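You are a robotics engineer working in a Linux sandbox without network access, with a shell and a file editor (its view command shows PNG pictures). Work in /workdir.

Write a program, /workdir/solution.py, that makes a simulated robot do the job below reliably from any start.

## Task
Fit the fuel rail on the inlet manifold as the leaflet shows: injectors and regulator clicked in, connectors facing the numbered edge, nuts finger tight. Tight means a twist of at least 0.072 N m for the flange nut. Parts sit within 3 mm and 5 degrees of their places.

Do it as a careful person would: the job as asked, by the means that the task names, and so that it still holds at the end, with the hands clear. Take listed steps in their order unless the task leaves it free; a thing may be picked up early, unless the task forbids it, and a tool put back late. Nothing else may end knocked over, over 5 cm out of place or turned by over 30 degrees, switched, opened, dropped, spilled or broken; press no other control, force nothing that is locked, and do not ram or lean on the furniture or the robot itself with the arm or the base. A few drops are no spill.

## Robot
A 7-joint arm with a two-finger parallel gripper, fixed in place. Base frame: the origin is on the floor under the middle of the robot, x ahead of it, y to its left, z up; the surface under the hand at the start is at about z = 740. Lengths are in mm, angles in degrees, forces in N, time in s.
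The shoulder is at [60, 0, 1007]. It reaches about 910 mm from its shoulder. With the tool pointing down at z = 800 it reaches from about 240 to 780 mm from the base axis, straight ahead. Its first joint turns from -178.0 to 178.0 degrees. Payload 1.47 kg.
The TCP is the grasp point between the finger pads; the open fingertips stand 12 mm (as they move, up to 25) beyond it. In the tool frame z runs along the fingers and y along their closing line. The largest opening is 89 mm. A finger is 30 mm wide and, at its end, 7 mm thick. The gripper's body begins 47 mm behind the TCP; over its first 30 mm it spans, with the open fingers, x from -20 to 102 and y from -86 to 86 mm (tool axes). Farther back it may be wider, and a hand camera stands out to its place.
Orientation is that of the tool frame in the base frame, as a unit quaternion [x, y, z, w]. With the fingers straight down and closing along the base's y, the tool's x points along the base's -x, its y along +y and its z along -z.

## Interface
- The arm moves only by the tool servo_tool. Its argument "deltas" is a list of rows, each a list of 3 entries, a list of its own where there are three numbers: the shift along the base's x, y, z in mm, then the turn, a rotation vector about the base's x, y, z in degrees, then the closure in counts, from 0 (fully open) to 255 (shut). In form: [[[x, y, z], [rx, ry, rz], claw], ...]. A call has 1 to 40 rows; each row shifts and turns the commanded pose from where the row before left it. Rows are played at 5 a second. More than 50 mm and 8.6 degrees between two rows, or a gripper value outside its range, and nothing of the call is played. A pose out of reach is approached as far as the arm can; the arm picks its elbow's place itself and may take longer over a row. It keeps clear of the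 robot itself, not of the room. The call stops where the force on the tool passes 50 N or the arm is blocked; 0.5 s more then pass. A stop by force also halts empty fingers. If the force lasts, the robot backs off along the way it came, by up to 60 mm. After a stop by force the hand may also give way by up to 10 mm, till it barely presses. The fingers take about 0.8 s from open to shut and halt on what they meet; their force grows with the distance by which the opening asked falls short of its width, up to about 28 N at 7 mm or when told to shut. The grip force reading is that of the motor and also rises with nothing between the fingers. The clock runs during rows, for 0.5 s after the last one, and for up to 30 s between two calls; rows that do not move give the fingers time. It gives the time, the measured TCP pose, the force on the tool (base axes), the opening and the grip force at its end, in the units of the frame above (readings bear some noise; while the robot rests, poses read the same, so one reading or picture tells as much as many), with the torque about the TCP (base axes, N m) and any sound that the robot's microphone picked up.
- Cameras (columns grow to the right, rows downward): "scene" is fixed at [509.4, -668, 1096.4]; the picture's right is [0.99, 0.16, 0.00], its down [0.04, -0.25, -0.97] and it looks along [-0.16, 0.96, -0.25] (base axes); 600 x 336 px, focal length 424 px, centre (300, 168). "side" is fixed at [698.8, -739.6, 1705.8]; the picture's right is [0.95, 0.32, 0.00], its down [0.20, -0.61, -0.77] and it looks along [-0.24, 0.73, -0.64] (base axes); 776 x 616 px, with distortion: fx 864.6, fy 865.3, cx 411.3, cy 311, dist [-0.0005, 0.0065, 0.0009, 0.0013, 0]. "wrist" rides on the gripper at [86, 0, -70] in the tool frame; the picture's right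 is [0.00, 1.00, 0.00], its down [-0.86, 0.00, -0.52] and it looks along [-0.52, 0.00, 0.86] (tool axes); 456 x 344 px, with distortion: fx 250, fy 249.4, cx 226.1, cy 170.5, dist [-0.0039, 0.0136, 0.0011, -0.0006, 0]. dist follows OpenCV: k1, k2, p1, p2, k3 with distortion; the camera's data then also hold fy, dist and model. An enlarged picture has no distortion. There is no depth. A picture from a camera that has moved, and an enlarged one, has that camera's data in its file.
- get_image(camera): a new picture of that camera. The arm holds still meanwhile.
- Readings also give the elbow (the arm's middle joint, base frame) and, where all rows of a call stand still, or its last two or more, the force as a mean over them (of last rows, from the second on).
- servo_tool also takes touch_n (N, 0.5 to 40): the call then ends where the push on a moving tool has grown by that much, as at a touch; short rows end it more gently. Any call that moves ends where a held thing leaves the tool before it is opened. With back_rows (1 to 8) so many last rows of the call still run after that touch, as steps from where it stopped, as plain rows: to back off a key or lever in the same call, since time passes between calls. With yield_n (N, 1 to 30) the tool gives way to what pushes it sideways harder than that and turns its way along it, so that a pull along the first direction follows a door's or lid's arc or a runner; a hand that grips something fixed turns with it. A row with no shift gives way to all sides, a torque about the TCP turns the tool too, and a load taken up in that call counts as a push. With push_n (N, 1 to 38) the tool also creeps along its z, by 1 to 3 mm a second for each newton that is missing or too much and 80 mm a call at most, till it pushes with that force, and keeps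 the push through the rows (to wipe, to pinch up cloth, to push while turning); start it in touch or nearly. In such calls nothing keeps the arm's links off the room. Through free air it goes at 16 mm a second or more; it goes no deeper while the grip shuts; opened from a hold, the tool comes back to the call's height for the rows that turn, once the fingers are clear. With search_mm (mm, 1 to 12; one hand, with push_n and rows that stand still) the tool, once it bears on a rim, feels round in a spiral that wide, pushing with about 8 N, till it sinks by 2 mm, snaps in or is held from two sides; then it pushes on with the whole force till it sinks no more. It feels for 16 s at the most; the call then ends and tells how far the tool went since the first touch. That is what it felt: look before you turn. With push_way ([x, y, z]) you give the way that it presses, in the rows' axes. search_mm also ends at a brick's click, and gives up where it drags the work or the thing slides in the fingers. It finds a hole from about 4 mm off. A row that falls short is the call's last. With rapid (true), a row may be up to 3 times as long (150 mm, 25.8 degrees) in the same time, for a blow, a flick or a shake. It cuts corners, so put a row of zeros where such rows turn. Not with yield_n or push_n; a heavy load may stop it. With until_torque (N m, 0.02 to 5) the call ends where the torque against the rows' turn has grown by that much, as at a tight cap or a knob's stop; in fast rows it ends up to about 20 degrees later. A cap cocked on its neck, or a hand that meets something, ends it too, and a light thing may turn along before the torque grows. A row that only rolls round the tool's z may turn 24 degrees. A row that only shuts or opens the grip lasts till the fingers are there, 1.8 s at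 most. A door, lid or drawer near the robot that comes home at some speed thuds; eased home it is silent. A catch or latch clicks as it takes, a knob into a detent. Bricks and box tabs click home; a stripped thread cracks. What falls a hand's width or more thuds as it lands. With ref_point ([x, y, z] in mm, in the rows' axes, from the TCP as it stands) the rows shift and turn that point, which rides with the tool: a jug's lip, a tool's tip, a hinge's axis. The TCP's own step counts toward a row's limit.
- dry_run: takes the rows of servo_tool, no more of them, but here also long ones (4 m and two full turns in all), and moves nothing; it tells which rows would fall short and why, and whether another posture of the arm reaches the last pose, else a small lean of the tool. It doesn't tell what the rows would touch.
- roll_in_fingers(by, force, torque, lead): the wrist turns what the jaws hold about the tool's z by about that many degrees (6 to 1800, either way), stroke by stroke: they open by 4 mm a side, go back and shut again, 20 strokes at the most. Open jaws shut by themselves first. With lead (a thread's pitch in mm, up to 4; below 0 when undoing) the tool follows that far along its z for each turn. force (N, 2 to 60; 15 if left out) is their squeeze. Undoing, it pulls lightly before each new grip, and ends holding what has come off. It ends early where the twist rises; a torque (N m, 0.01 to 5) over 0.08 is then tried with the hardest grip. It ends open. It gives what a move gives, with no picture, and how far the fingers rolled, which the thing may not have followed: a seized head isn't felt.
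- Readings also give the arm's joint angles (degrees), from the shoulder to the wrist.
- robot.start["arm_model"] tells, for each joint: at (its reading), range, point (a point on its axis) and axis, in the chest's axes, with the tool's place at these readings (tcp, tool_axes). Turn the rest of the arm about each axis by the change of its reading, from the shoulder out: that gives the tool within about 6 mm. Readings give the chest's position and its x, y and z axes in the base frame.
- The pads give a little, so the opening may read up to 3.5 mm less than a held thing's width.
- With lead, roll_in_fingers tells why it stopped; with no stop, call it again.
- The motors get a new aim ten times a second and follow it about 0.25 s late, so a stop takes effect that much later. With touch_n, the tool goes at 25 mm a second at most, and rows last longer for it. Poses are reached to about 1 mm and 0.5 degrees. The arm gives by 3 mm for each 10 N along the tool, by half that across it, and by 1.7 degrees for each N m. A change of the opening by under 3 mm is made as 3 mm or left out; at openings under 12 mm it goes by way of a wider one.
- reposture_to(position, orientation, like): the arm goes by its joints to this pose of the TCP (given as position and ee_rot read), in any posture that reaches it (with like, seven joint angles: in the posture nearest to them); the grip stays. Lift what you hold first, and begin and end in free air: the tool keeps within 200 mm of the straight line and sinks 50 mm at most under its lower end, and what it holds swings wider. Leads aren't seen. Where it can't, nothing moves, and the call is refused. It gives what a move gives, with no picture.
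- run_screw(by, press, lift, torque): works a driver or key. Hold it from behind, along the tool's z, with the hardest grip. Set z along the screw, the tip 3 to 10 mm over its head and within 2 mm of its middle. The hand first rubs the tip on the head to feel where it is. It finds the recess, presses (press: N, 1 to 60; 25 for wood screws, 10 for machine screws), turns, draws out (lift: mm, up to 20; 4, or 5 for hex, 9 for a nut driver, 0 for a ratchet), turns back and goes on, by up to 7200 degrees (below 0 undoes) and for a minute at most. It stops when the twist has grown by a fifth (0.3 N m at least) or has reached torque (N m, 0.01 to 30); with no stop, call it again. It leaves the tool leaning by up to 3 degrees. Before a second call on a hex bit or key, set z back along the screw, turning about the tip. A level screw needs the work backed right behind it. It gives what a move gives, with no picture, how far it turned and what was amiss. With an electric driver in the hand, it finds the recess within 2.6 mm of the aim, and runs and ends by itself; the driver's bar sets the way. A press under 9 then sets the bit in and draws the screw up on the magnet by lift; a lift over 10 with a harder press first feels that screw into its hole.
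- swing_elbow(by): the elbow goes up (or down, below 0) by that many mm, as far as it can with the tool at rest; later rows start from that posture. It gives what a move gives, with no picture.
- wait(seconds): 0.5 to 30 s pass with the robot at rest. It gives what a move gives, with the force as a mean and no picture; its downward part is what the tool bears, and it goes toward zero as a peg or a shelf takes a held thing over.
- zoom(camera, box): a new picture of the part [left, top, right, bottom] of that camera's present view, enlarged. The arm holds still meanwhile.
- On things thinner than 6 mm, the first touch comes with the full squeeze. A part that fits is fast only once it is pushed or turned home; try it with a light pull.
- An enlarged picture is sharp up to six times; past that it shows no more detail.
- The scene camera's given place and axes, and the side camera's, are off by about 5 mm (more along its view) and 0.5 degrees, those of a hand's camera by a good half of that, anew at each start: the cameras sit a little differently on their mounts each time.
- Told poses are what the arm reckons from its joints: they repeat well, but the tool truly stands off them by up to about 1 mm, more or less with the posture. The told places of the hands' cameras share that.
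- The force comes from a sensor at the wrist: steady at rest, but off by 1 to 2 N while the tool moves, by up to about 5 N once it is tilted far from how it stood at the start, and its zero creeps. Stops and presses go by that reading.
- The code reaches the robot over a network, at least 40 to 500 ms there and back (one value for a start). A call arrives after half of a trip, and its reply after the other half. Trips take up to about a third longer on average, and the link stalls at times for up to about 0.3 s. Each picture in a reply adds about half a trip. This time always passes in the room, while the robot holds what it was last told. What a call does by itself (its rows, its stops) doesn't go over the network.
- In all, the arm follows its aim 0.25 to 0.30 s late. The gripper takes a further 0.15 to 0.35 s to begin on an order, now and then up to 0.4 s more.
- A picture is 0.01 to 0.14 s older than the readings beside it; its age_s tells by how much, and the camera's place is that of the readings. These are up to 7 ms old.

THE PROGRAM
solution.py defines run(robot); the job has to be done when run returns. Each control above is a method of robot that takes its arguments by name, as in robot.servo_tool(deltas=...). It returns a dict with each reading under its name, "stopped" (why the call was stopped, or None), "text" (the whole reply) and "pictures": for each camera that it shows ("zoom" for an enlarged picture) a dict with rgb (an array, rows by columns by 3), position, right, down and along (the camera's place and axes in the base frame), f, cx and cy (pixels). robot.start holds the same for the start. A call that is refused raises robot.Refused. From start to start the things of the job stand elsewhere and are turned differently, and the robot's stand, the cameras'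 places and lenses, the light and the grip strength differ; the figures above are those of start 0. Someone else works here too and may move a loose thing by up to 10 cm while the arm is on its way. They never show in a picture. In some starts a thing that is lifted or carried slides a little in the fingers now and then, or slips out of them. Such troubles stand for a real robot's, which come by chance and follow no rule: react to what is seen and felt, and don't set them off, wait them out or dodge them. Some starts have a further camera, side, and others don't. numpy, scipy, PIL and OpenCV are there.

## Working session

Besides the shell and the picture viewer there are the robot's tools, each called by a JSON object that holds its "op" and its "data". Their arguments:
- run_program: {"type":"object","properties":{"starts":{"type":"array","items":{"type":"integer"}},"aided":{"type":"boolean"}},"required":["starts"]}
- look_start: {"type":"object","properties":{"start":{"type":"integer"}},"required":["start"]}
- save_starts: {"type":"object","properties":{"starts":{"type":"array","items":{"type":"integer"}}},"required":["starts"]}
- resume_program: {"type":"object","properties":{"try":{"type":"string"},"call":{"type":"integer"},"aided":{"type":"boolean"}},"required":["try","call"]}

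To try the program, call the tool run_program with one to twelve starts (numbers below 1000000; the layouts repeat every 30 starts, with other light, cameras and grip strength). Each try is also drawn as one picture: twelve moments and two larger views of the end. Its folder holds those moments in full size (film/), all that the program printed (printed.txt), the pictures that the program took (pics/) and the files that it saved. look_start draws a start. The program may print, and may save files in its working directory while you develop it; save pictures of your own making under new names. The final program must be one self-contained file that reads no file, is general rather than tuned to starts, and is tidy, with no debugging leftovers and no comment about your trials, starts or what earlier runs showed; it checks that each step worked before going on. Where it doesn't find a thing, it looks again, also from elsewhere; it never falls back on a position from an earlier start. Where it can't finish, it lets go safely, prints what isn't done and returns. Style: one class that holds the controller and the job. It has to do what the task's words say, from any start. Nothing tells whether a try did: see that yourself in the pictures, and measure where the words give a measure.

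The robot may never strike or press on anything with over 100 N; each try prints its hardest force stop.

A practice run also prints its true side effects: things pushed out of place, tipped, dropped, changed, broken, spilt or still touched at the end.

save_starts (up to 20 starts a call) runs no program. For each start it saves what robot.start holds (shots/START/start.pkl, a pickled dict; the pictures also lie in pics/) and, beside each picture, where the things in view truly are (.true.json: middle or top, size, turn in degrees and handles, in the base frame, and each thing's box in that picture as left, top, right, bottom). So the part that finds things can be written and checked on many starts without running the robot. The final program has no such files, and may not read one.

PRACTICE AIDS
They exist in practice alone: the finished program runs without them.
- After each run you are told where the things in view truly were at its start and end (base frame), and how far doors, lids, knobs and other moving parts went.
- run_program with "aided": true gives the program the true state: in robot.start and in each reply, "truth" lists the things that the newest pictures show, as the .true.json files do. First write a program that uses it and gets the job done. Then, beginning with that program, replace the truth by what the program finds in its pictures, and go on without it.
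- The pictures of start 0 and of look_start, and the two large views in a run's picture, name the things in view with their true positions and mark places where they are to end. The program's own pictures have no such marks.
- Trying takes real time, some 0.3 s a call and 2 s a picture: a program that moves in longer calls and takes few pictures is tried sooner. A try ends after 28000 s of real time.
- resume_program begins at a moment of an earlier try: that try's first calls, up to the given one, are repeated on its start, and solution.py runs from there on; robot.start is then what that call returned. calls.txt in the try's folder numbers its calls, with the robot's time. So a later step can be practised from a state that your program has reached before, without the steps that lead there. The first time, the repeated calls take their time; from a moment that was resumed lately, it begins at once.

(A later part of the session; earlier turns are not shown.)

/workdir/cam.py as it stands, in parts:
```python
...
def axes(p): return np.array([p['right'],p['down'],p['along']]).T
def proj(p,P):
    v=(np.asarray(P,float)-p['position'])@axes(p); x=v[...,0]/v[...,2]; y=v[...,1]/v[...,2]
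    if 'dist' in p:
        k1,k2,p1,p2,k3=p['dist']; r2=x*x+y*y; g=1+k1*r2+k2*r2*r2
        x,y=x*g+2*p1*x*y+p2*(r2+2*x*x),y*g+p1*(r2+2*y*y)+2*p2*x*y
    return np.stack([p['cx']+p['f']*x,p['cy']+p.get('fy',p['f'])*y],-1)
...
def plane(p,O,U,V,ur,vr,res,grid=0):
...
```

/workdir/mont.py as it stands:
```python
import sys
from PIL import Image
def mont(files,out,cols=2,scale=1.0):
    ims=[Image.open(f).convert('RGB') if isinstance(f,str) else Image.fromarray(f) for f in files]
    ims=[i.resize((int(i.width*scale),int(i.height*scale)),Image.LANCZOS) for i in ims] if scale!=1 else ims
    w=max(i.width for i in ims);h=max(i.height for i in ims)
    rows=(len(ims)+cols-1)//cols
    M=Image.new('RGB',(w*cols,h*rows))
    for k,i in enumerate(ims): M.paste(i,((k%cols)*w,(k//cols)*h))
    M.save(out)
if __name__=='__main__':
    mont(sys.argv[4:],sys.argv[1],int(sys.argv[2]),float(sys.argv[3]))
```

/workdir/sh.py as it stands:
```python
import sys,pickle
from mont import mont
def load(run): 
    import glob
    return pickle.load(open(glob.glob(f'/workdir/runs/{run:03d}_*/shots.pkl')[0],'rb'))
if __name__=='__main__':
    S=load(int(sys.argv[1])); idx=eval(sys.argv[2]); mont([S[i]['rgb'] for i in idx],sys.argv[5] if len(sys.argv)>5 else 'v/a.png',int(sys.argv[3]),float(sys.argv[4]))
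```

View /workdir/v/a.png

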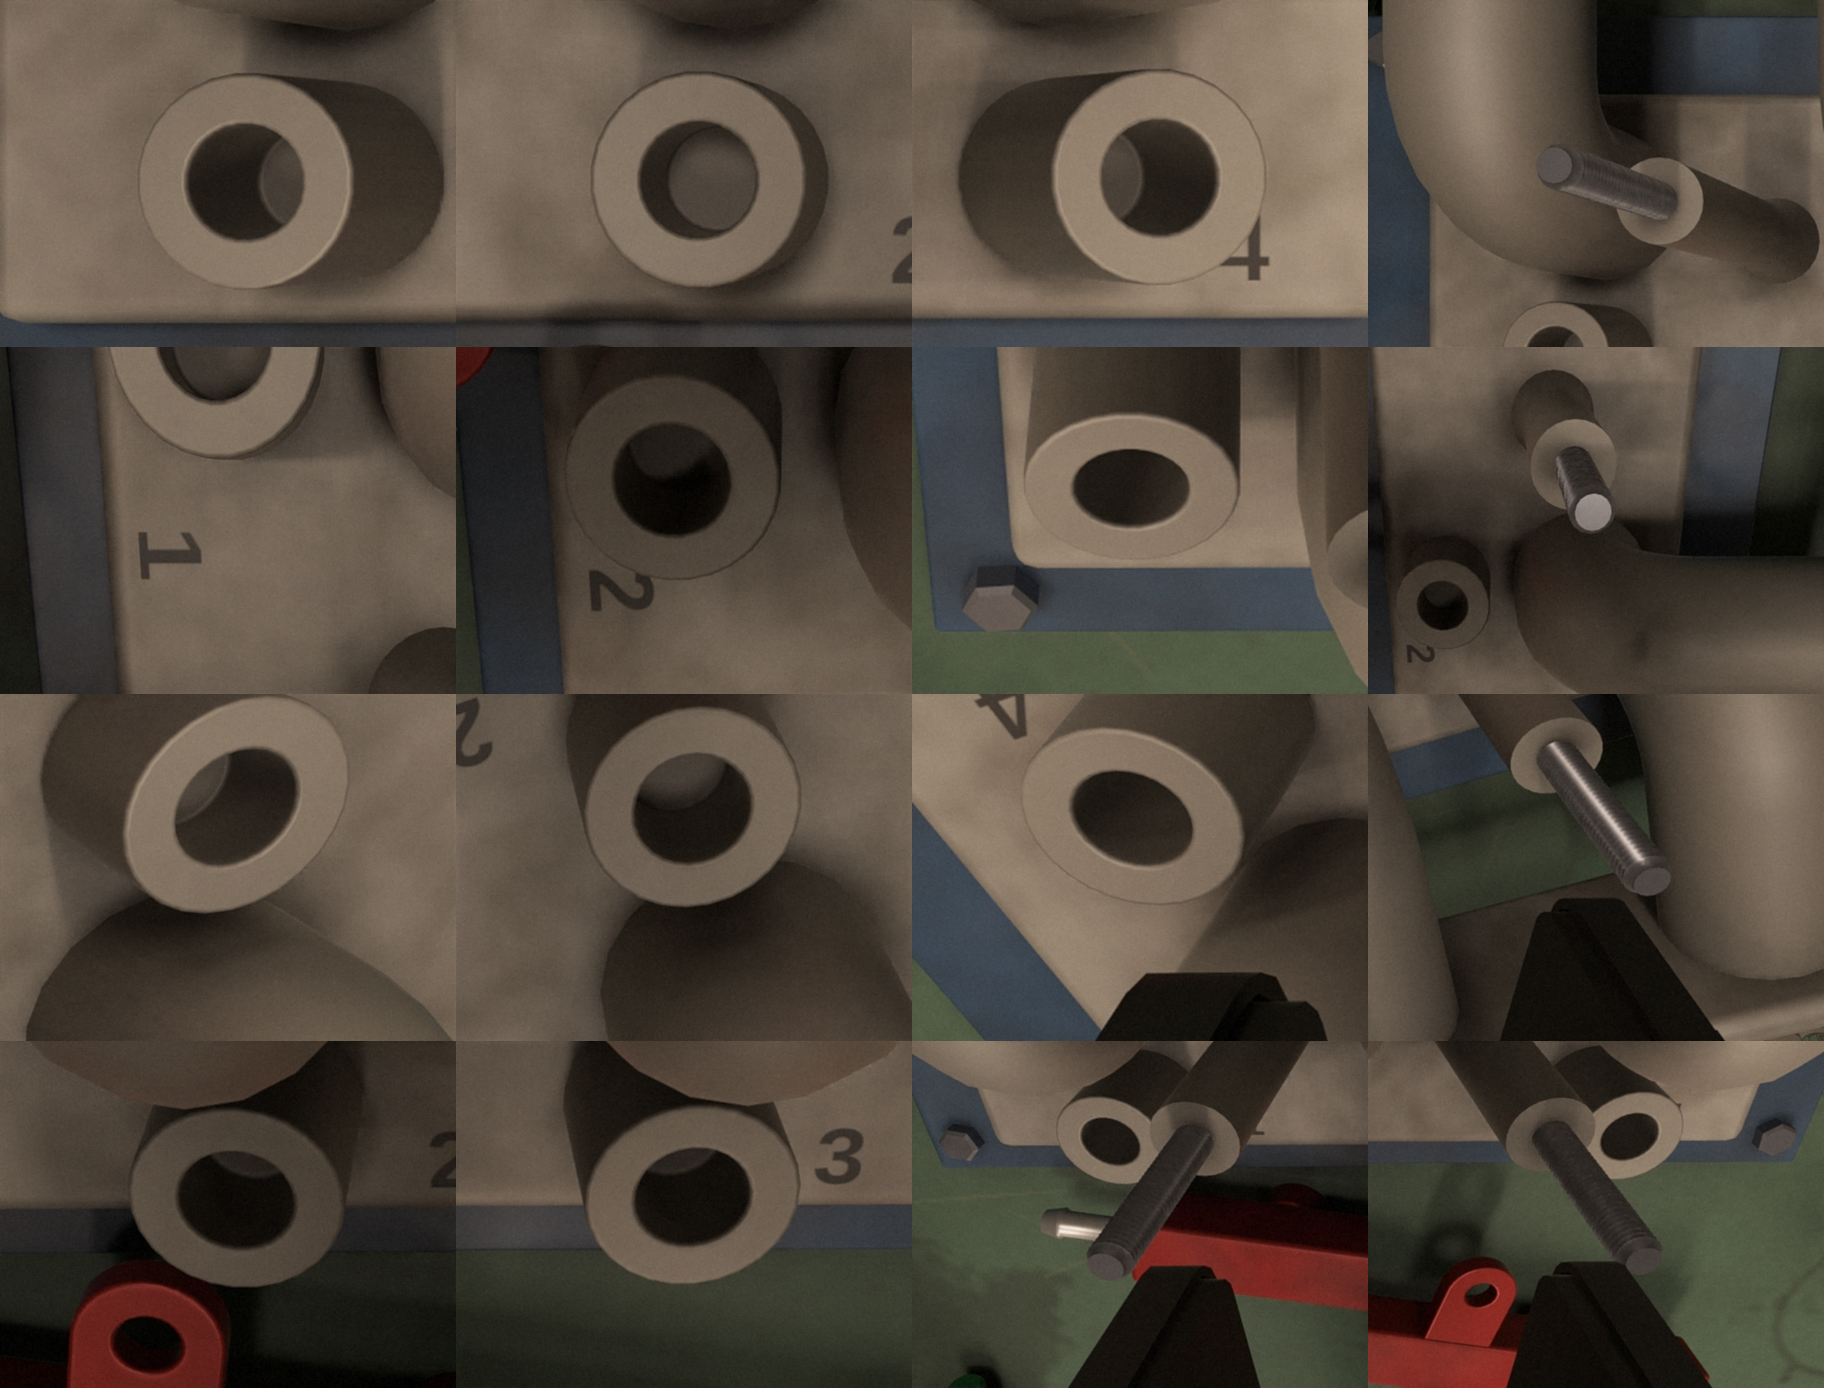

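View /workdir/v/b.png

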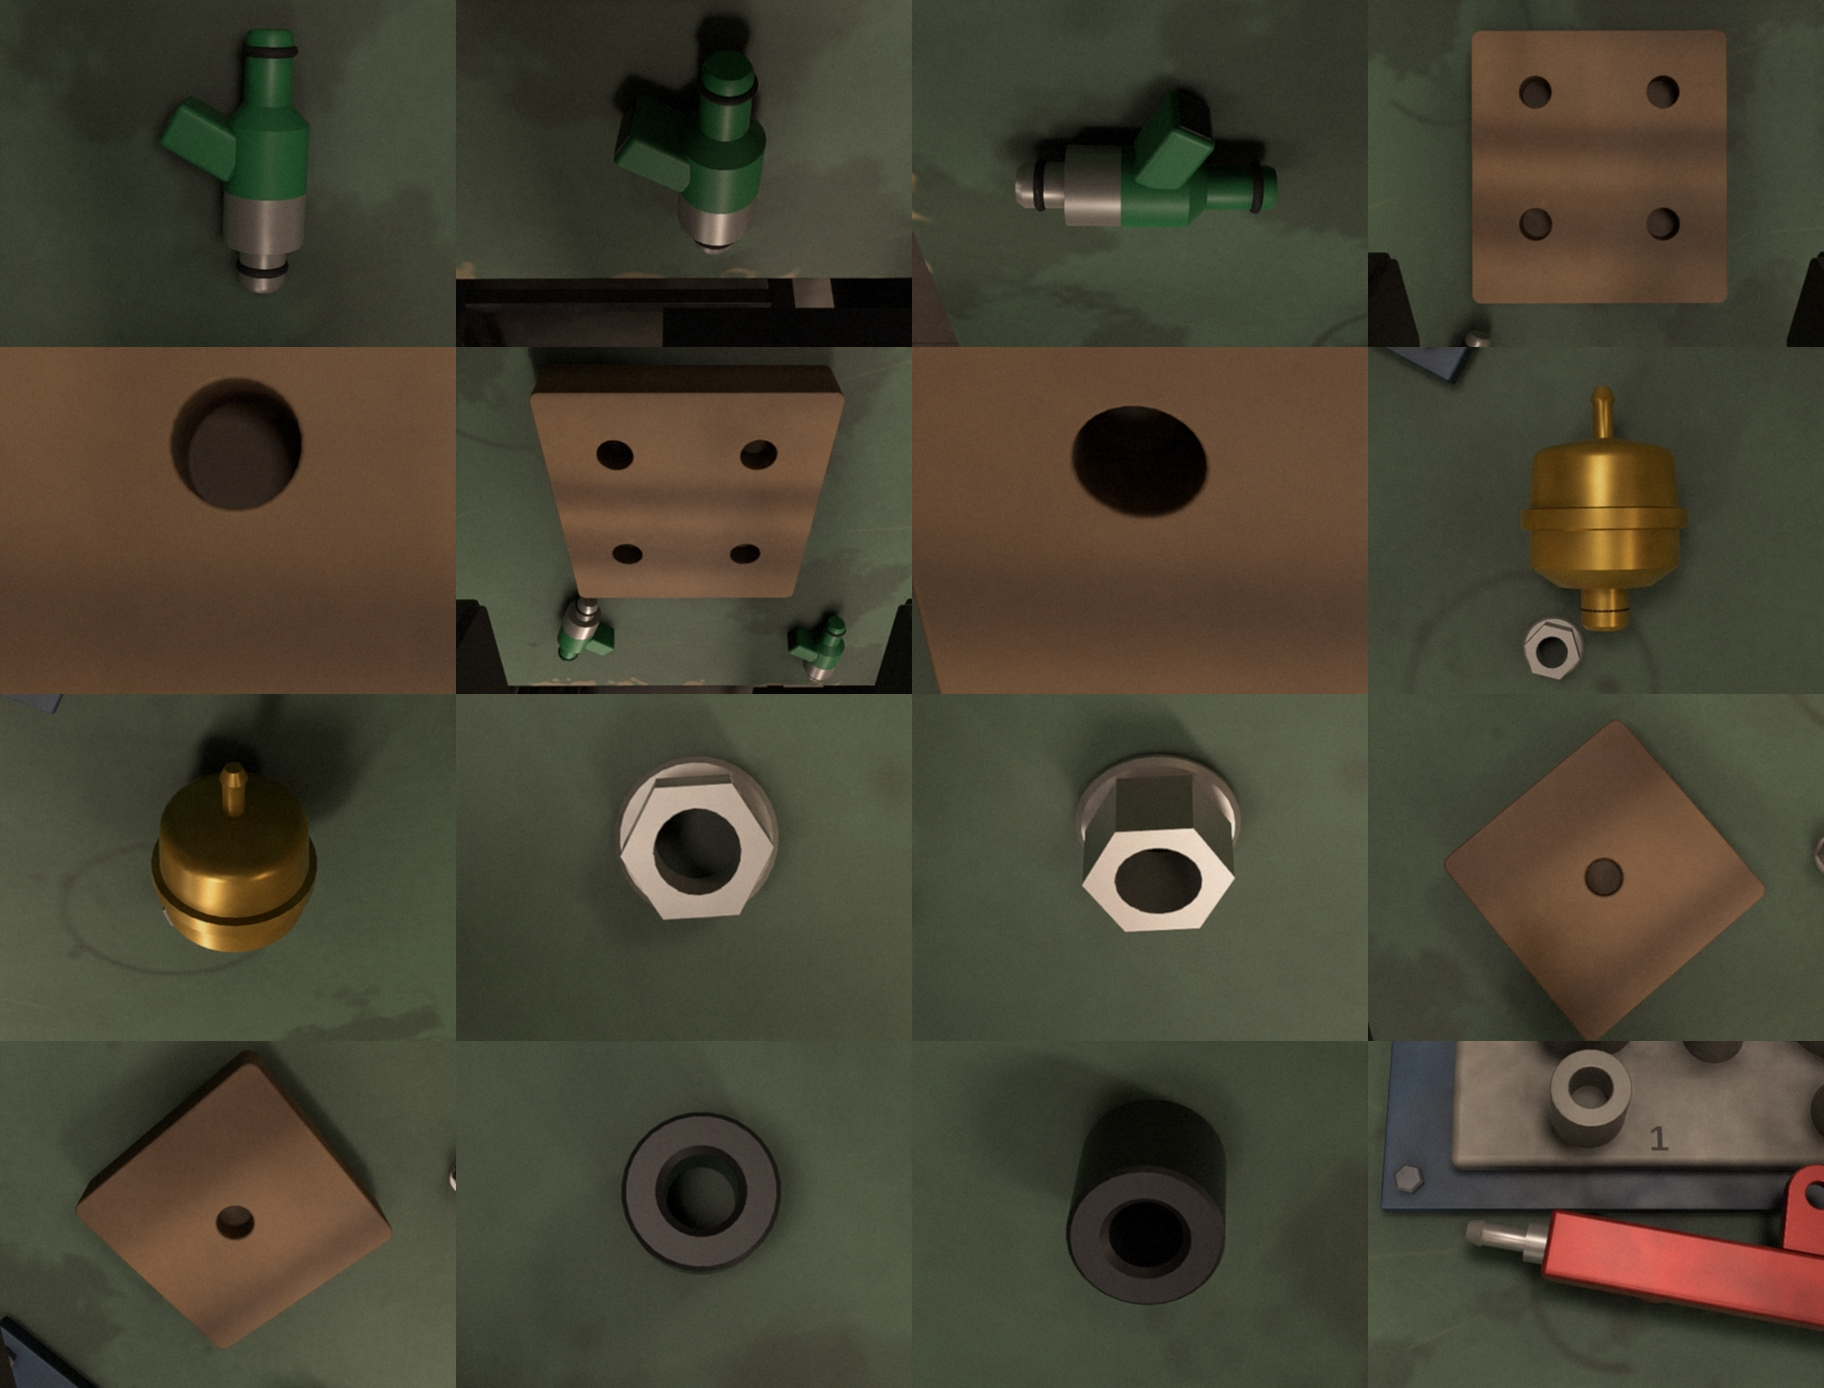

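```bash
cd /workdir; cat >> cam.py <<'E'
def ring(p,C,r,sign,search=6,res=0.12):
    h=r+search+2
    im=plane(p,C,[1,0,0],[0,1,0],(-h,h),(-h,h),res).astype(np.float32).mean(2)
    g=cv2.GaussianBlur(np.log(im+10),(0,0),1.5)
    gx=cv2.Sobel(g,cv2.CV_32F,1,0);gy=cv2.Sobel(g,cv2.CV_32F,0,1);m=np.hypot(gx,gy);k=np.percentile(m,90);gx/=m+k;gy/=m+k
    n=int((r+1)/res);y,x=np.mgrid[-n:n+1,-n:n+1]*res;d=np.hypot(x,y)+1e-9;w=np.exp(-.5*((d-r)/.3)**2);w/=w.sum()
    sc=sign*(cv2.filter2D(gx,-1,(w*x/d).astype(np.float32))+cv2.filter2D(gy,-1,(w*y/d).astype(np.float32)))
    mm=int((r+2)/res);sc[:mm]=-1;sc[-mm:]=-1;sc[:,:mm]=-1;sc[:,-mm:]=-1
    j,i=np.unravel_index(sc.argmax(),sc.shape);c=np.array(C,float)+[-h+i*res,h-j*res,0];score=sc.max()
    G=cv2.GaussianBlur(p['rgb'].astype(np.float32).mean(2),(0,0),1.0)
    a=np.linspace(0,2*np.pi,90,endpoint=False);D=np.c_[np.cos(a),np.sin(a),0*a];t=np.arange(-.9,.901,.04)
    for it in range(2):
        m=proj(p,c+D[:,None]*(r+t)[None,:,None]).astype(np.float32)
        v=cv2.remap(G,m[...,0],m[...,1],cv2.INTER_LINEAR);dv=np.clip(sign*np.gradient(v,axis=1),0,None)
        w=np.clip(dv-.5*dv.max(1,keepdims=True),0,None)+1e-9;e=(w*t).sum(1)/w.sum(1)
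        A=np.c_[D[:,:2],np.ones(len(a))];W=np.ones(len(a))
        for _ in range(8):
            s=np.linalg.lstsq(A*W[:,None],e*W,rcond=None)[0];rs=e-A@s;W=1/np.sqrt(1+(rs/.08)**2)
        c=c+[s[0],s[1],0];r+=s[2]
    return c,r,score,np.median(abs(rs))
E
cat > ba.py <<'E'
from sh import *; from cam import *
from scipy.optimize import least_squares
from scipy.spatial.transform import Rotation as Rot
S=load(5)
G={**{f'b{i}':np.array([524,y,789.]) for i,y in enumerate((95,-2,-98,-194))},**{f's{i}':np.array([557,y,876.]) for i,y in enumerate((46,-146))},**{f'p{i}':np.array([557,y,842.]) for i,y in enumerate((46,-146))}}
def fix(p,x):
    q=dict(p);A=axes(p);q['position']=p['position']+A@x[:3];A=A@Rot.from_rotvec(x[3:6],degrees=True).as_matrix();q['right'],q['down'],q['along']=A.T;return q
x=np.zeros(6)
if __name__=='__main__':
  for rnd in range(3):
    obs=[]
    for k,p in enumerate(S[:42]):
        t=p['tag'].split()
        if len(t)<2: continue
        for n,r,sg in ([(t[1],7.2,1)] if t[1][0]=='b' else [(t[1],2.9,-1),('p'+t[1][1],8,-1)]):
            q=fix(p,x);c,rr,sc,rs=ring(q,G[n],r,sg,search=8 if rnd==0 else 2)
            if rnd==2: print(k,p['tag'],n,np.round(c-G[n],2),round(rr,2),round(sc,2),round(rs,3))
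            if rs<.08 and sc>.25: obs.append((p,n,proj(q,c)))
    N=list(G)
    def res(v):
        o=[]
        for p,n,uv in obs:
            q=fix(p,v);P=v[6+3*N.index(n):][:3];o+=list((proj(q,P)-uv)/p['f']*np.linalg.norm(P-q['position']))
        return np.r_[o,v[:3]/30,v[3:6]/3]
    r=least_squares(res,np.r_[x,np.concatenate([G[n] for n in N])],loss='soft_l1',f_scale=.3)
    x=r.x[:6];G={n:r.x[6+3*i:][:3] for i,n in enumerate(N)}
    print(len(obs),x.round(2),np.std(r.fun),np.median(abs(r.fun)),{n:G[n].round(2).tolist() for n in N})
E
python3 ba.py
```

```text
30 [-1.89  4.12  2.63  0.17  0.07  0.08] 0.19735421596445074 0.08883531882562876 {'b0': [520.33, 95.89, 786.36], 'b1': [520.49, -0.74, 785.89], 'b2': [520.58, -97.53, 785.68], 'b3': [520.7, -194.14, 785.71], 's0': [552.81, 47.61, 875.02], 's1': [553.02, -146.1, 874.57], 'p0': [586.73, 43.54, 882.39], 'p1': [510.5, -163.63, 798.72]}
33 [-1.8   4.1   3.11  0.18  0.05  0.13] 0.2002310105840701 0.08773855548642717 {'b0': [520.51, 95.64, 786.3], 'b1': [520.57, -0.8, 785.83], 'b2': [520.57, -97.44, 785.62], 'b3': [520.62, -193.87, 785.65], 's0': [552.87, 47.44, 874.65], 's1': [552.93, -145.97, 874.48], 'p0': [11387.62, 8360.12, 15114.14], 'p1': [8800.31, -454.43, 4894.77]}
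0 A b0 b0 [ 0.   -0.27  0.  ] 7.55 0.51 0.025
1 A b1 b1 [-0.01 -0.49  0.  ] 7.68 0.35 0.029
2 A b2 b2 [ 0.01 -0.36  0.  ] 7.65 0.38 0.032
3 A b3 b3 [-0.05 -0.47  0.  ] 7.56 0.49 0.024
4 A s0 s0 [ 0.04 -0.42  0.  ] 2.96 0.26 0.027
4 A s0 p0 [-2.04  2.04  0.  ] 8.0 nan 0.0
5 A s1 s1 [ 0.01 -0.26  0.  ] 2.95 0.27 0.03
5 A s1 p1 [-2.04  2.04  0.  ] 8.0 nan 0.0
7 Y90 b0 b0 [ 0.07 -0.07  0.  ] 7.2 0.3 0.007
8 Y90 b1 b1 [0.05 0.32 0.  ] 7.57 0.5 0.033
9 Y90 b2 b2 [0.03 0.42 0.  ] 7.49 0.58 0.018
10 Y90 b3 b3 [0.07 0.54 0.  ] 7.42 0.65 0.041
11 Y90 s0 s0 [-0.05  0.14  0.  ] 3.05 0.46 0.01
11 Y90 s0 p0 [-2.04  2.04  0.  ] 8.0 nan 0.0
12 Y90 s1 s1 [0.04 0.69 0.  ] 3.01 0.4 0.024
12 Y90 s1 p1 [-2.04  2.04  0.  ] 8.0 nan 0.0
14 Y160 b0 b0 [-0.25  0.05  0.  ] 7.52 0.53 0.025
15 Y160 b1 b1 [-0.2  -0.01  0.  ] 7.61 0.46 0.03
16 Y160 b2 b2 [-0.09  0.06  0.  ] 7.54 0.53 0.035
17 Y160 b3 b3 [-0.16  0.02  0.  ] 7.46 0.62 0.026
18 Y160 s0 s0 [-0.11 -0.02  0.  ] 3.02 0.34 0.019
18 Y160 s0 p0 [-2.04  2.04  0.  ] 8.0 nan 0.0
19 Y160 s1 s1 [-1.4   1.16  0.  ] 2.86 0.07 0.224
19 Y160 s1 p1 [-2.04  2.04  0.  ] 8.0 nan 0.0
21 Y0 b0 b0 [-0.06  0.2   0.  ] 7.53 0.55 0.016
22 Y0 b1 b1 [-0.21  0.04  0.  ] 7.58 0.48 0.028
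23 Y0 b2 b2 [-0.17  0.01  0.  ] 7.57 0.51 0.018
24 Y0 b3 b3 [-0.04  0.04  0.  ] 7.49 0.55 0.027
25 Y0 s0 s0 [-0.1 -0.1  0. ] 2.72 0.15 0.111
25 Y0 s0 p0 [-2.04  2.04  0.  ] 8.0 nan 0.0
26 Y0 s1 s1 [-0.1  0.1  0. ] 3.0 0.34 0.043
26 Y0 s1 p1 [-2.04  2.04  0.  ] 8.0 nan 0.0
28 Y-90 b0 b0 [0.1  0.24 0.  ] 7.46 0.61 0.021
29 Y-90 b1 b1 [0.14 0.25 0.  ] 7.53 0.54 0.02
30 Y-90 b2 b2 [0.03 0.08 0.  ] 7.56 0.51 0.02
31 Y-90 b3 b3 [0.17 0.26 0.  ] 7.2 0.31 0.015
32 Y-90 s0 s0 [0.07 0.64 0.  ] 3.04 0.27 0.035
32 Y-90 s0 p0 [-2.04  2.04  0.  ] 8.0 nan 0.0
33 Y-90 s1 s1 [-0.05  0.04  0.  ] 3.05 0.49 0.012
33 Y-90 s1 p1 [-2.04  2.04  0.  ] 8.0 nan 0.0
35 Y-160 b0 b0 [-0.   -0.08  0.  ] 7.46 0.61 0.026
36 Y-160 b1 b1 [ 0.12 -0.1   0.  ] 7.56 0.51 0.026
37 Y-160 b2 b2 [ 0.14 -0.1   0.  ] 7.61 0.47 0.034
38 Y-160 b3 b3 [ 0.12 -0.31  0.  ] 7.53 0.53 0.027
39 Y-160 s0 s0 [ 2.95 -2.2   0.  ] 2.79 0.06 0.326
39 Y-160 s0 p0 [-2.04  2.04  0.  ] 8.0 nan 0.0
40 Y-160 s1 s1 [ 0.15 -0.1   0.  ] 3.03 0.38 0.023
40 Y-160 s1 p1 [-2.04  2.04  0.  ] 8.0 nan 0.0
33 [-1.8   4.11  3.03  0.18  0.05  0.13] 0.19811775521675076 0.08953205404513054 {'b0': [520.51, 95.68, 786.3], 'b1': [520.56, -0.79, 785.83], 'b2': [520.57, -97.45, 785.62], 'b3': [520.62, -193.93, 785.64], 's0': [552.87, 47.47, 874.68], 's1': [552.94, -146.0, 874.51], 'p0': [57401.57, -37115.36, 60094.13], 'p1': [27777.2, 746.27, 16343.8]}/workdir/cam.py:35: RuntimeWarning: invalid value encountered in divide
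  gx=cv2.Sobel(g,cv2.CV_32F,1,0);gy=cv2.Sobel(g,cv2.CV_32F,0,1);m=np.hypot(gx,gy);k=np.percentile(m,90);gx/=m+k;gy/=m+k
```

```bash
cd /workdir; cat > g1.py <<'E'
from ba import *
X=np.array([-1.8,4.11,3.03,.18,.05,.13])
Q=[fix(p,X) for p in S]
U=lambda a:np.array([np.cos(np.radians(a)),np.sin(np.radians(a)),0])
Z=np.array([0,0,1.])
if __name__=='__main__':
  a=plane(Q[42],[363,204,750],U(-1),U(89),(-40,40),(-20,32),.1,5)
  b=plane(Q[44],[363,204,750],U(-1),U(89),(-40,40),(-20,32),.1,5)
  c=plane(Q[49],[476,-325,761],U(-62),U(28),(-40,40),(-26,26),.1,5)
  d=plane(Q[49],[476,-325,761],U(28),U(118),(-40,40),(-26,26),.1,5)
  e=plane(Q[51],[551,-453,750],U(0),U(90),(-16,16),(-10.4,10.4),.04,1)
  f=plane(Q[55],[672,-292,760],U(0),U(90),(-16,16),(-10.4,10.4),.04,1)
  mont([a,b,d,e,f],'v/a.png',2)
E
python3 g1.py
```

```text
(no output)
```

View /workdir/v/a.png

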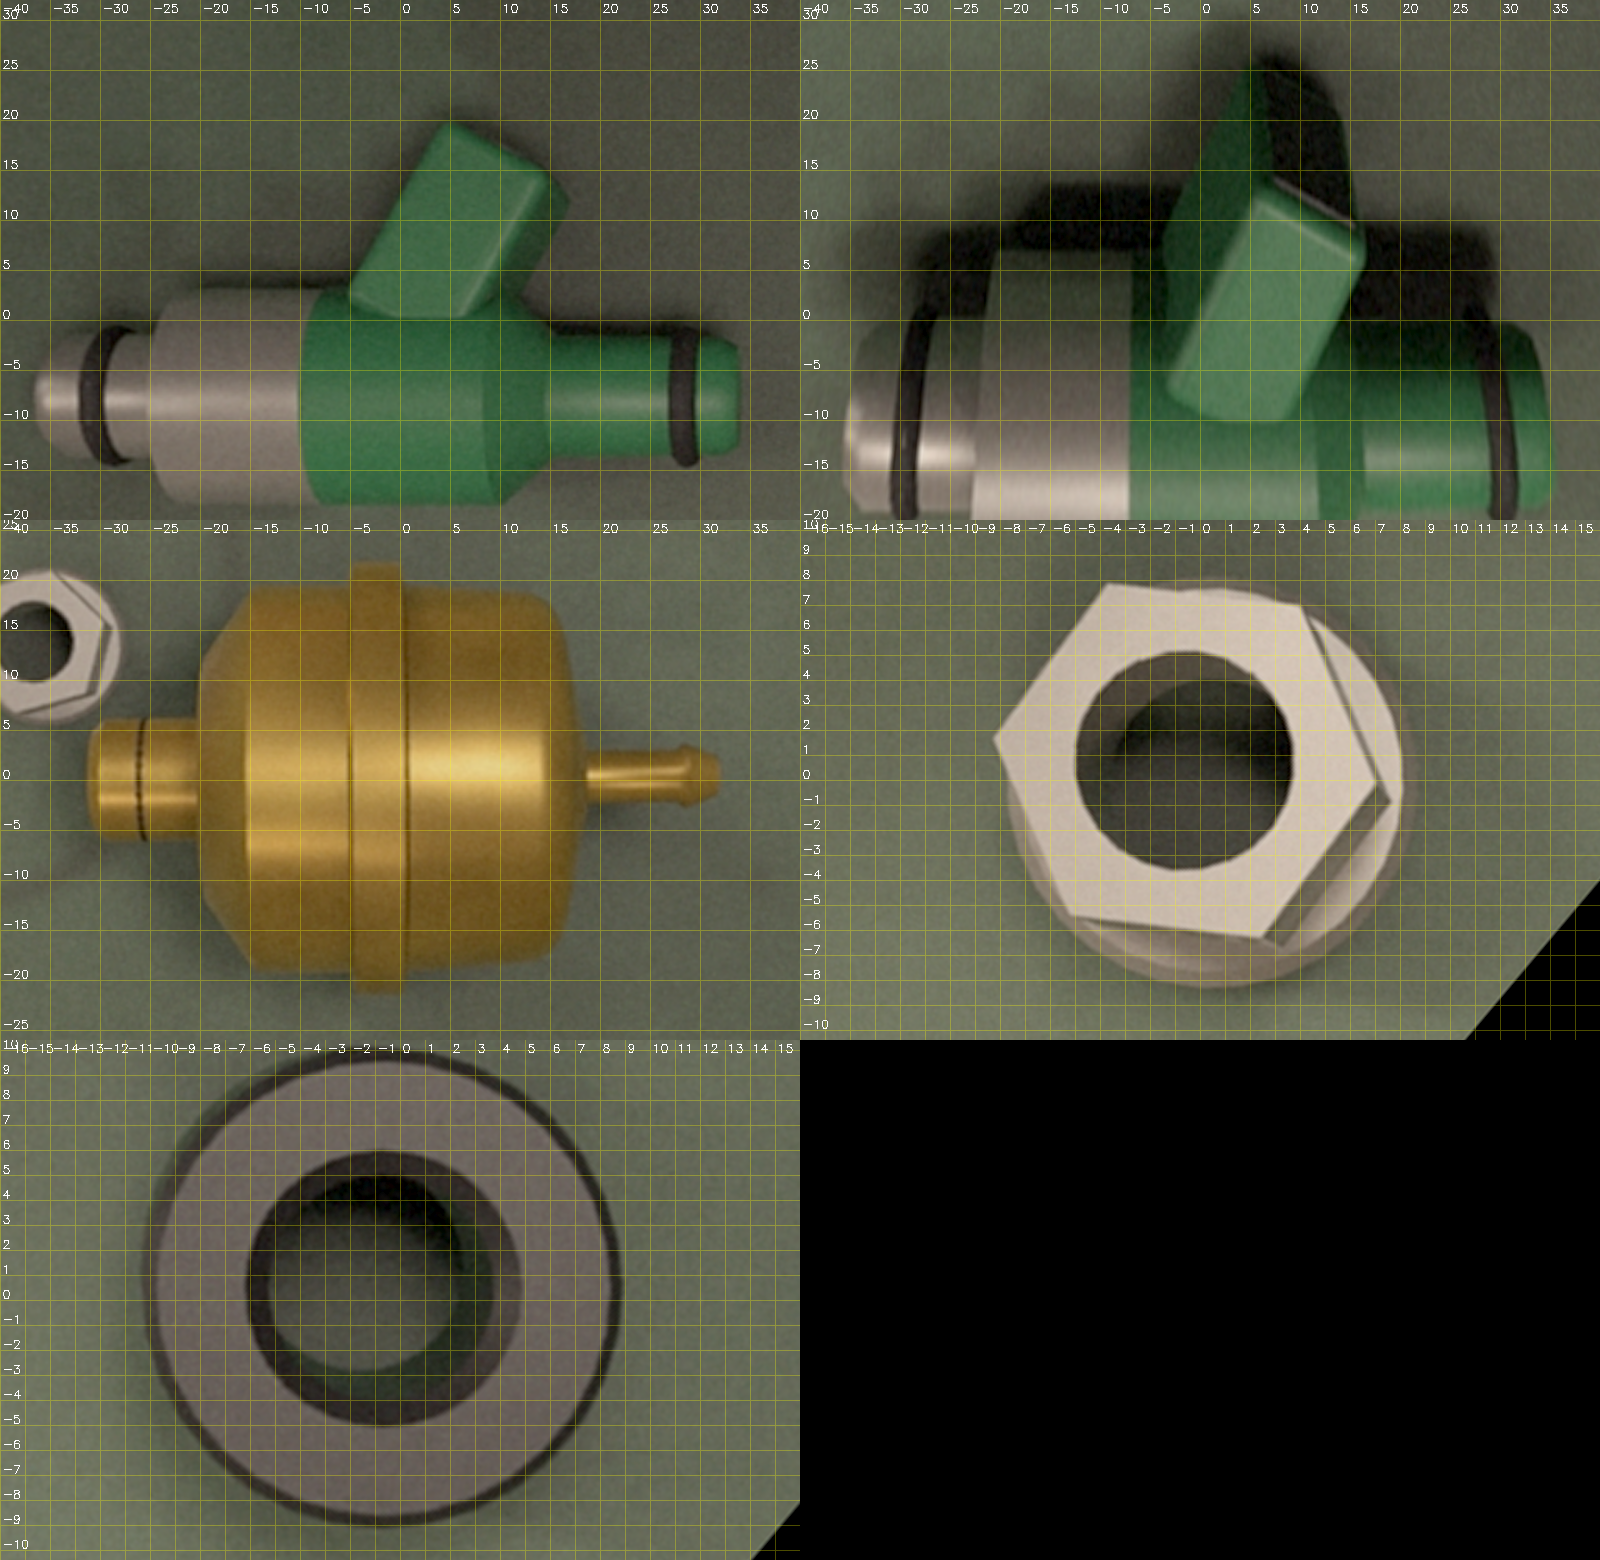

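```bash
cd /workdir; cat > g2.py <<'E'
from g1 import *
O=np.array([457,-62,0.])
u=U(-100);v=U(-10)
ims=[]
for k,c in zip((57,58,59,60),(-160,-45,85,165)):
    ims.append(plane(Q[k],O+774*Z,u,v,(c-60,c+60),(-35,35),.14,5))
for k,c in zip((61,62,63,64),(160,85,-45,-160)):
    ims.append(plane(Q[k],O+740*Z-v*27,u,Z,(c-60,c+60),(-10,60),.14,5))
mont(ims,'v/a.png',2)
E
python3 g2.py
```

```text
(no output)
```

View /workdir/v/a.png

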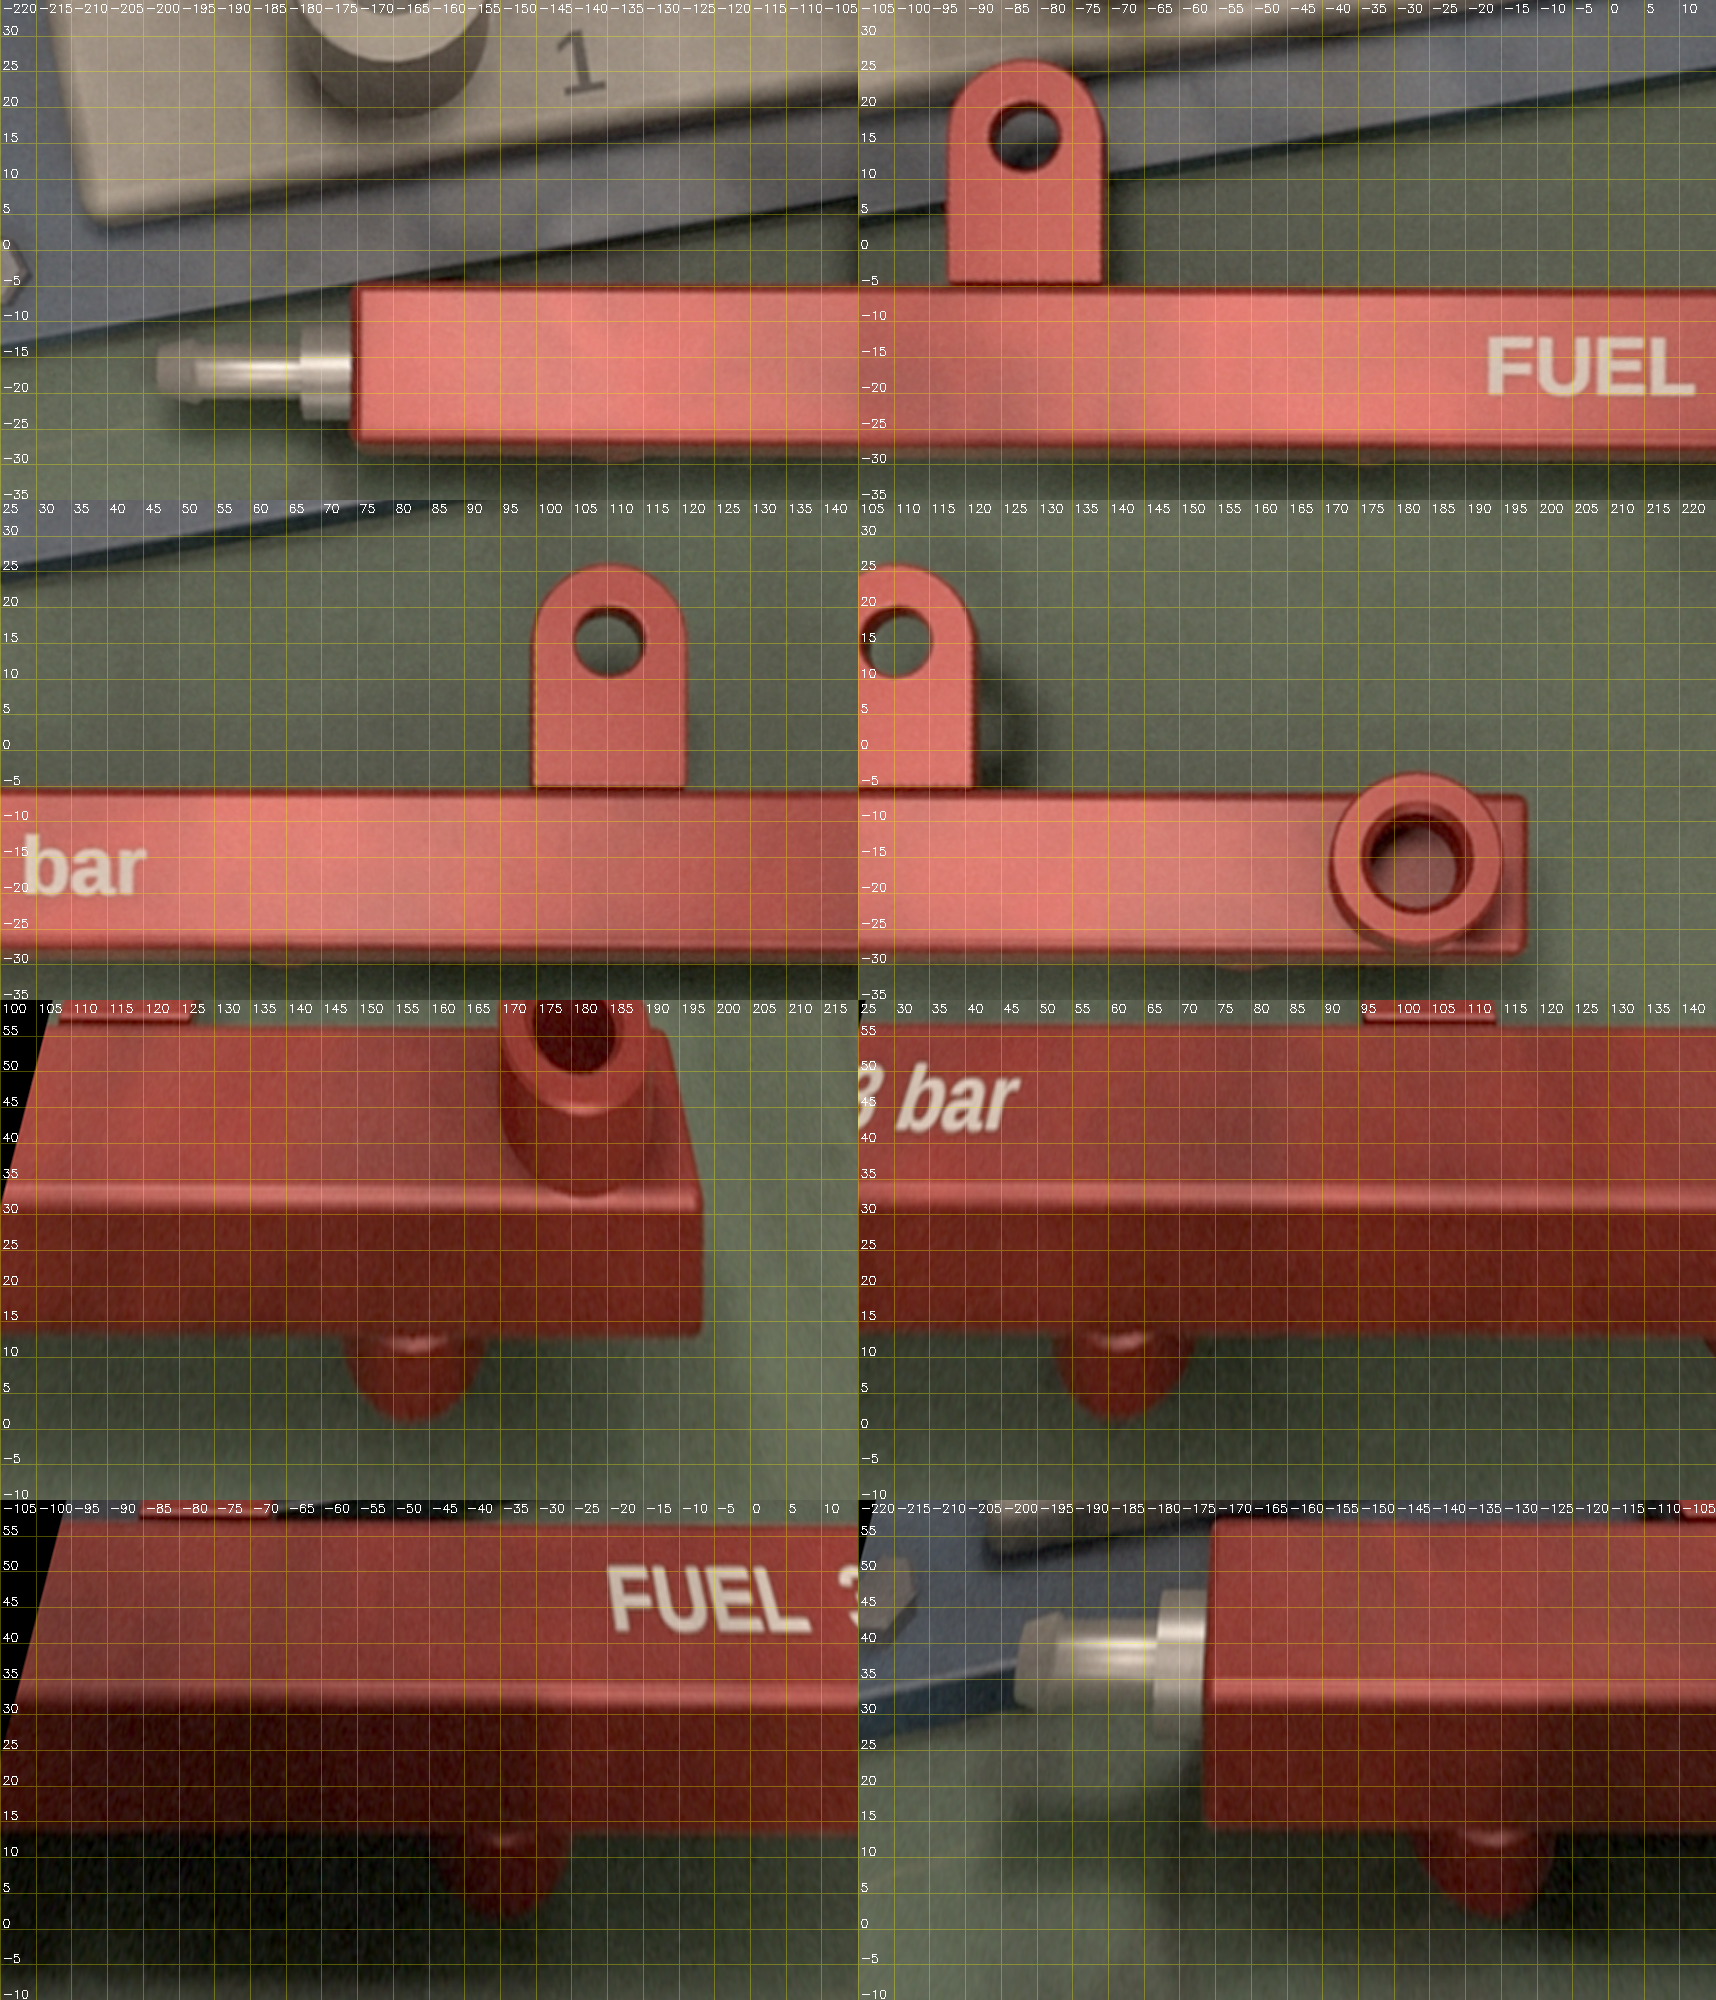

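```bash
cd /workdir; cat > g3.py <<'E'
from g1 import *
from sh import load
S4=[fix(p,X) for p in load(4)]
O=np.array([457,-62,0.]);u=U(-100);v=U(-10)
def multi(ps,C,r,sg,zs,search=4):
    for z in zs:
        o=[ring(p,[C[0],C[1],z],r,sg,search) for p in ps]
        print(z,[(np.round(c[:2],2).tolist(),round(rr,2),round(sc,2)) for c,rr,sc,rs in o])
print('tab'); multi([Q[59],Q[60]],O+u*110+v*15,4.8,1,[764,768,772])
multi([S4[12],S4[13],Q[58],Q[22]],O+u*-81.5+v*16,4.8,1,[764,768,772])
print('socket'); multi([Q[60],Q[61]],O+u*183+v*-16,7,1,[784])
print('post'); multi([Q[4],Q[11],Q[18],Q[25]],[552.9,47.5],8,-1,[830,834,838,842])
print('holes');
for dx in(-30,30):
  for dy in(-30,30): multi([Q[45],Q[47]],[500+dx,290+dy],7.3,1,[762])
multi([Q[53],Q[54]],[600,-380],7,1,[762],8)
M=np.array([520.56,-49.1,0]);ex=np.array([0,-1.,0]);ey=np.array([1.,0,0])
a=plane(S4[9],M+746*Z,ex,ey,(-20,240),(-60,160),.3,10)
b=plane(S4[9],M+760*Z,ex,ey,(-20,240),(-60,160),.3,10)
c=plane(S4[9],M+830*Z,ex,ey,(-20,240),(-60,160),.3,10)
d=plane(Q[34],M+ex*145,ey,Z,(-60,200),(720,900),.3,10)
mont([a,b,c,d],'v/a.png',2)
print(tri([(S4[9],(406/1.3,48/1.3)),(S4[11],(317/1.3,48/1.3))]), tri([(S4[10],((1300-1184)/1.3,45/1.3)),(S4[11],(317/1.3,48/1.3))]))
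E
python3 g3.py
```

```text
tab
764 [([455.53, -174.89], np.float64(5.36), np.float32(0.33)), ([456.06, -171.3], np.float64(5.41), np.float32(0.32))]
768 [([454.48, -174.2], np.float64(5.26), np.float32(0.38)), ([454.76, -172.08], np.float64(5.31), np.float32(0.37))]
772 [([453.42, -173.52], np.float64(5.17), np.float32(0.45)), ([453.46, -172.87], np.float64(5.22), np.float32(0.43))]
764 [([486.46, 16.97], np.float64(5.24), np.float32(0.51)), ([486.44, 16.84], np.float64(5.38), np.float32(0.25)), ([490.13, 17.12], np.float64(5.31), np.float32(0.41)), ([481.6, 19.41], np.float64(4.58), np.float32(0.12))]
768 [([486.82, 16.77], np.float64(5.17), np.float32(0.54)), ([486.79, 16.66], np.float64(5.31), np.float32(0.3)), ([488.84, 16.54], np.float64(5.22), np.float32(0.46)), ([483.65, 18.04], np.float64(5.25), np.float32(0.48))]
772 [([487.17, 16.59], np.float64(5.11), np.float32(0.55)), ([487.14, 16.47], np.float64(5.24), np.float32(0.34)), ([487.55, 15.96], np.float64(5.13), np.float32(0.5)), ([486.67, 16.96], np.float64(5.17), np.float32(0.49))]
socket
784 [([409.01, -238.77], np.float64(7.58), np.float32(0.37)), ([409.67, -238.47], np.float64(6.38), np.float32(0.35))]
post
830 [([552.49, 48.54], np.float64(8.35), np.float32(0.15)), ([552.73, 48.38], np.float64(8.02), np.float32(0.12)), ([555.36, 50.28], np.float64(8.01), np.float32(0.15)), ([550.54, 48.67], np.float64(8.01), np.float32(0.14))]
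834 [([551.98, 47.0], np.float64(8.27), np.float32(0.16)), ([552.46, 48.33], np.float64(8.48), np.float32(0.12)), ([552.27, 48.75], np.float64(8.08), np.float32(0.16)), ([551.64, 46.69], np.float64(8.01), np.float32(0.14))]
838 [([551.51, 45.22], np.float64(8.22), np.float32(0.18)), ([552.45, 48.45], np.float64(8.85), np.float32(0.12)), ([549.08, 46.99], np.float64(8.16), np.float32(0.17)), ([554.65, 44.87], np.float64(8.22), np.float32(0.15))]
842 [([551.18, 43.57], np.float64(8.29), np.float32(0.2)), ([552.1, 49.13], np.float64(8.68), np.float32(0.15)), ([548.67, 45.87], np.float64(7.84), np.float32(0.09)), ([557.45, 43.49], np.float64(8.67), np.float32(0.11))]
holes
762 [([473.67, 261.5], np.float64(7.61), np.float32(0.58)), ([471.93, 261.17], np.float64(7.47), np.float32(0.68))]
762 [([473.7, 320.06], np.float64(7.57), np.float32(0.61)), ([471.74, 320.12], np.float64(7.49), np.float32(0.69))]
762 [([534.41, 261.4], np.float64(7.56), np.float32(0.54)), ([533.04, 261.15], np.float64(7.54), np.float32(0.7))]
762 [([534.42, 320.06], np.float64(7.5), np.float32(0.59)), ([532.84, 320.08], np.float64(7.52), np.float32(0.76))]
762 [([599.71, -379.56], np.float64(6.74), np.float32(0.77)), ([599.49, -378.96], np.float64(6.7), np.float32(0.74))]
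[-101.33174733  240.93971241 2212.51725677] [644.53366809 133.97833039 841.37834899]
```

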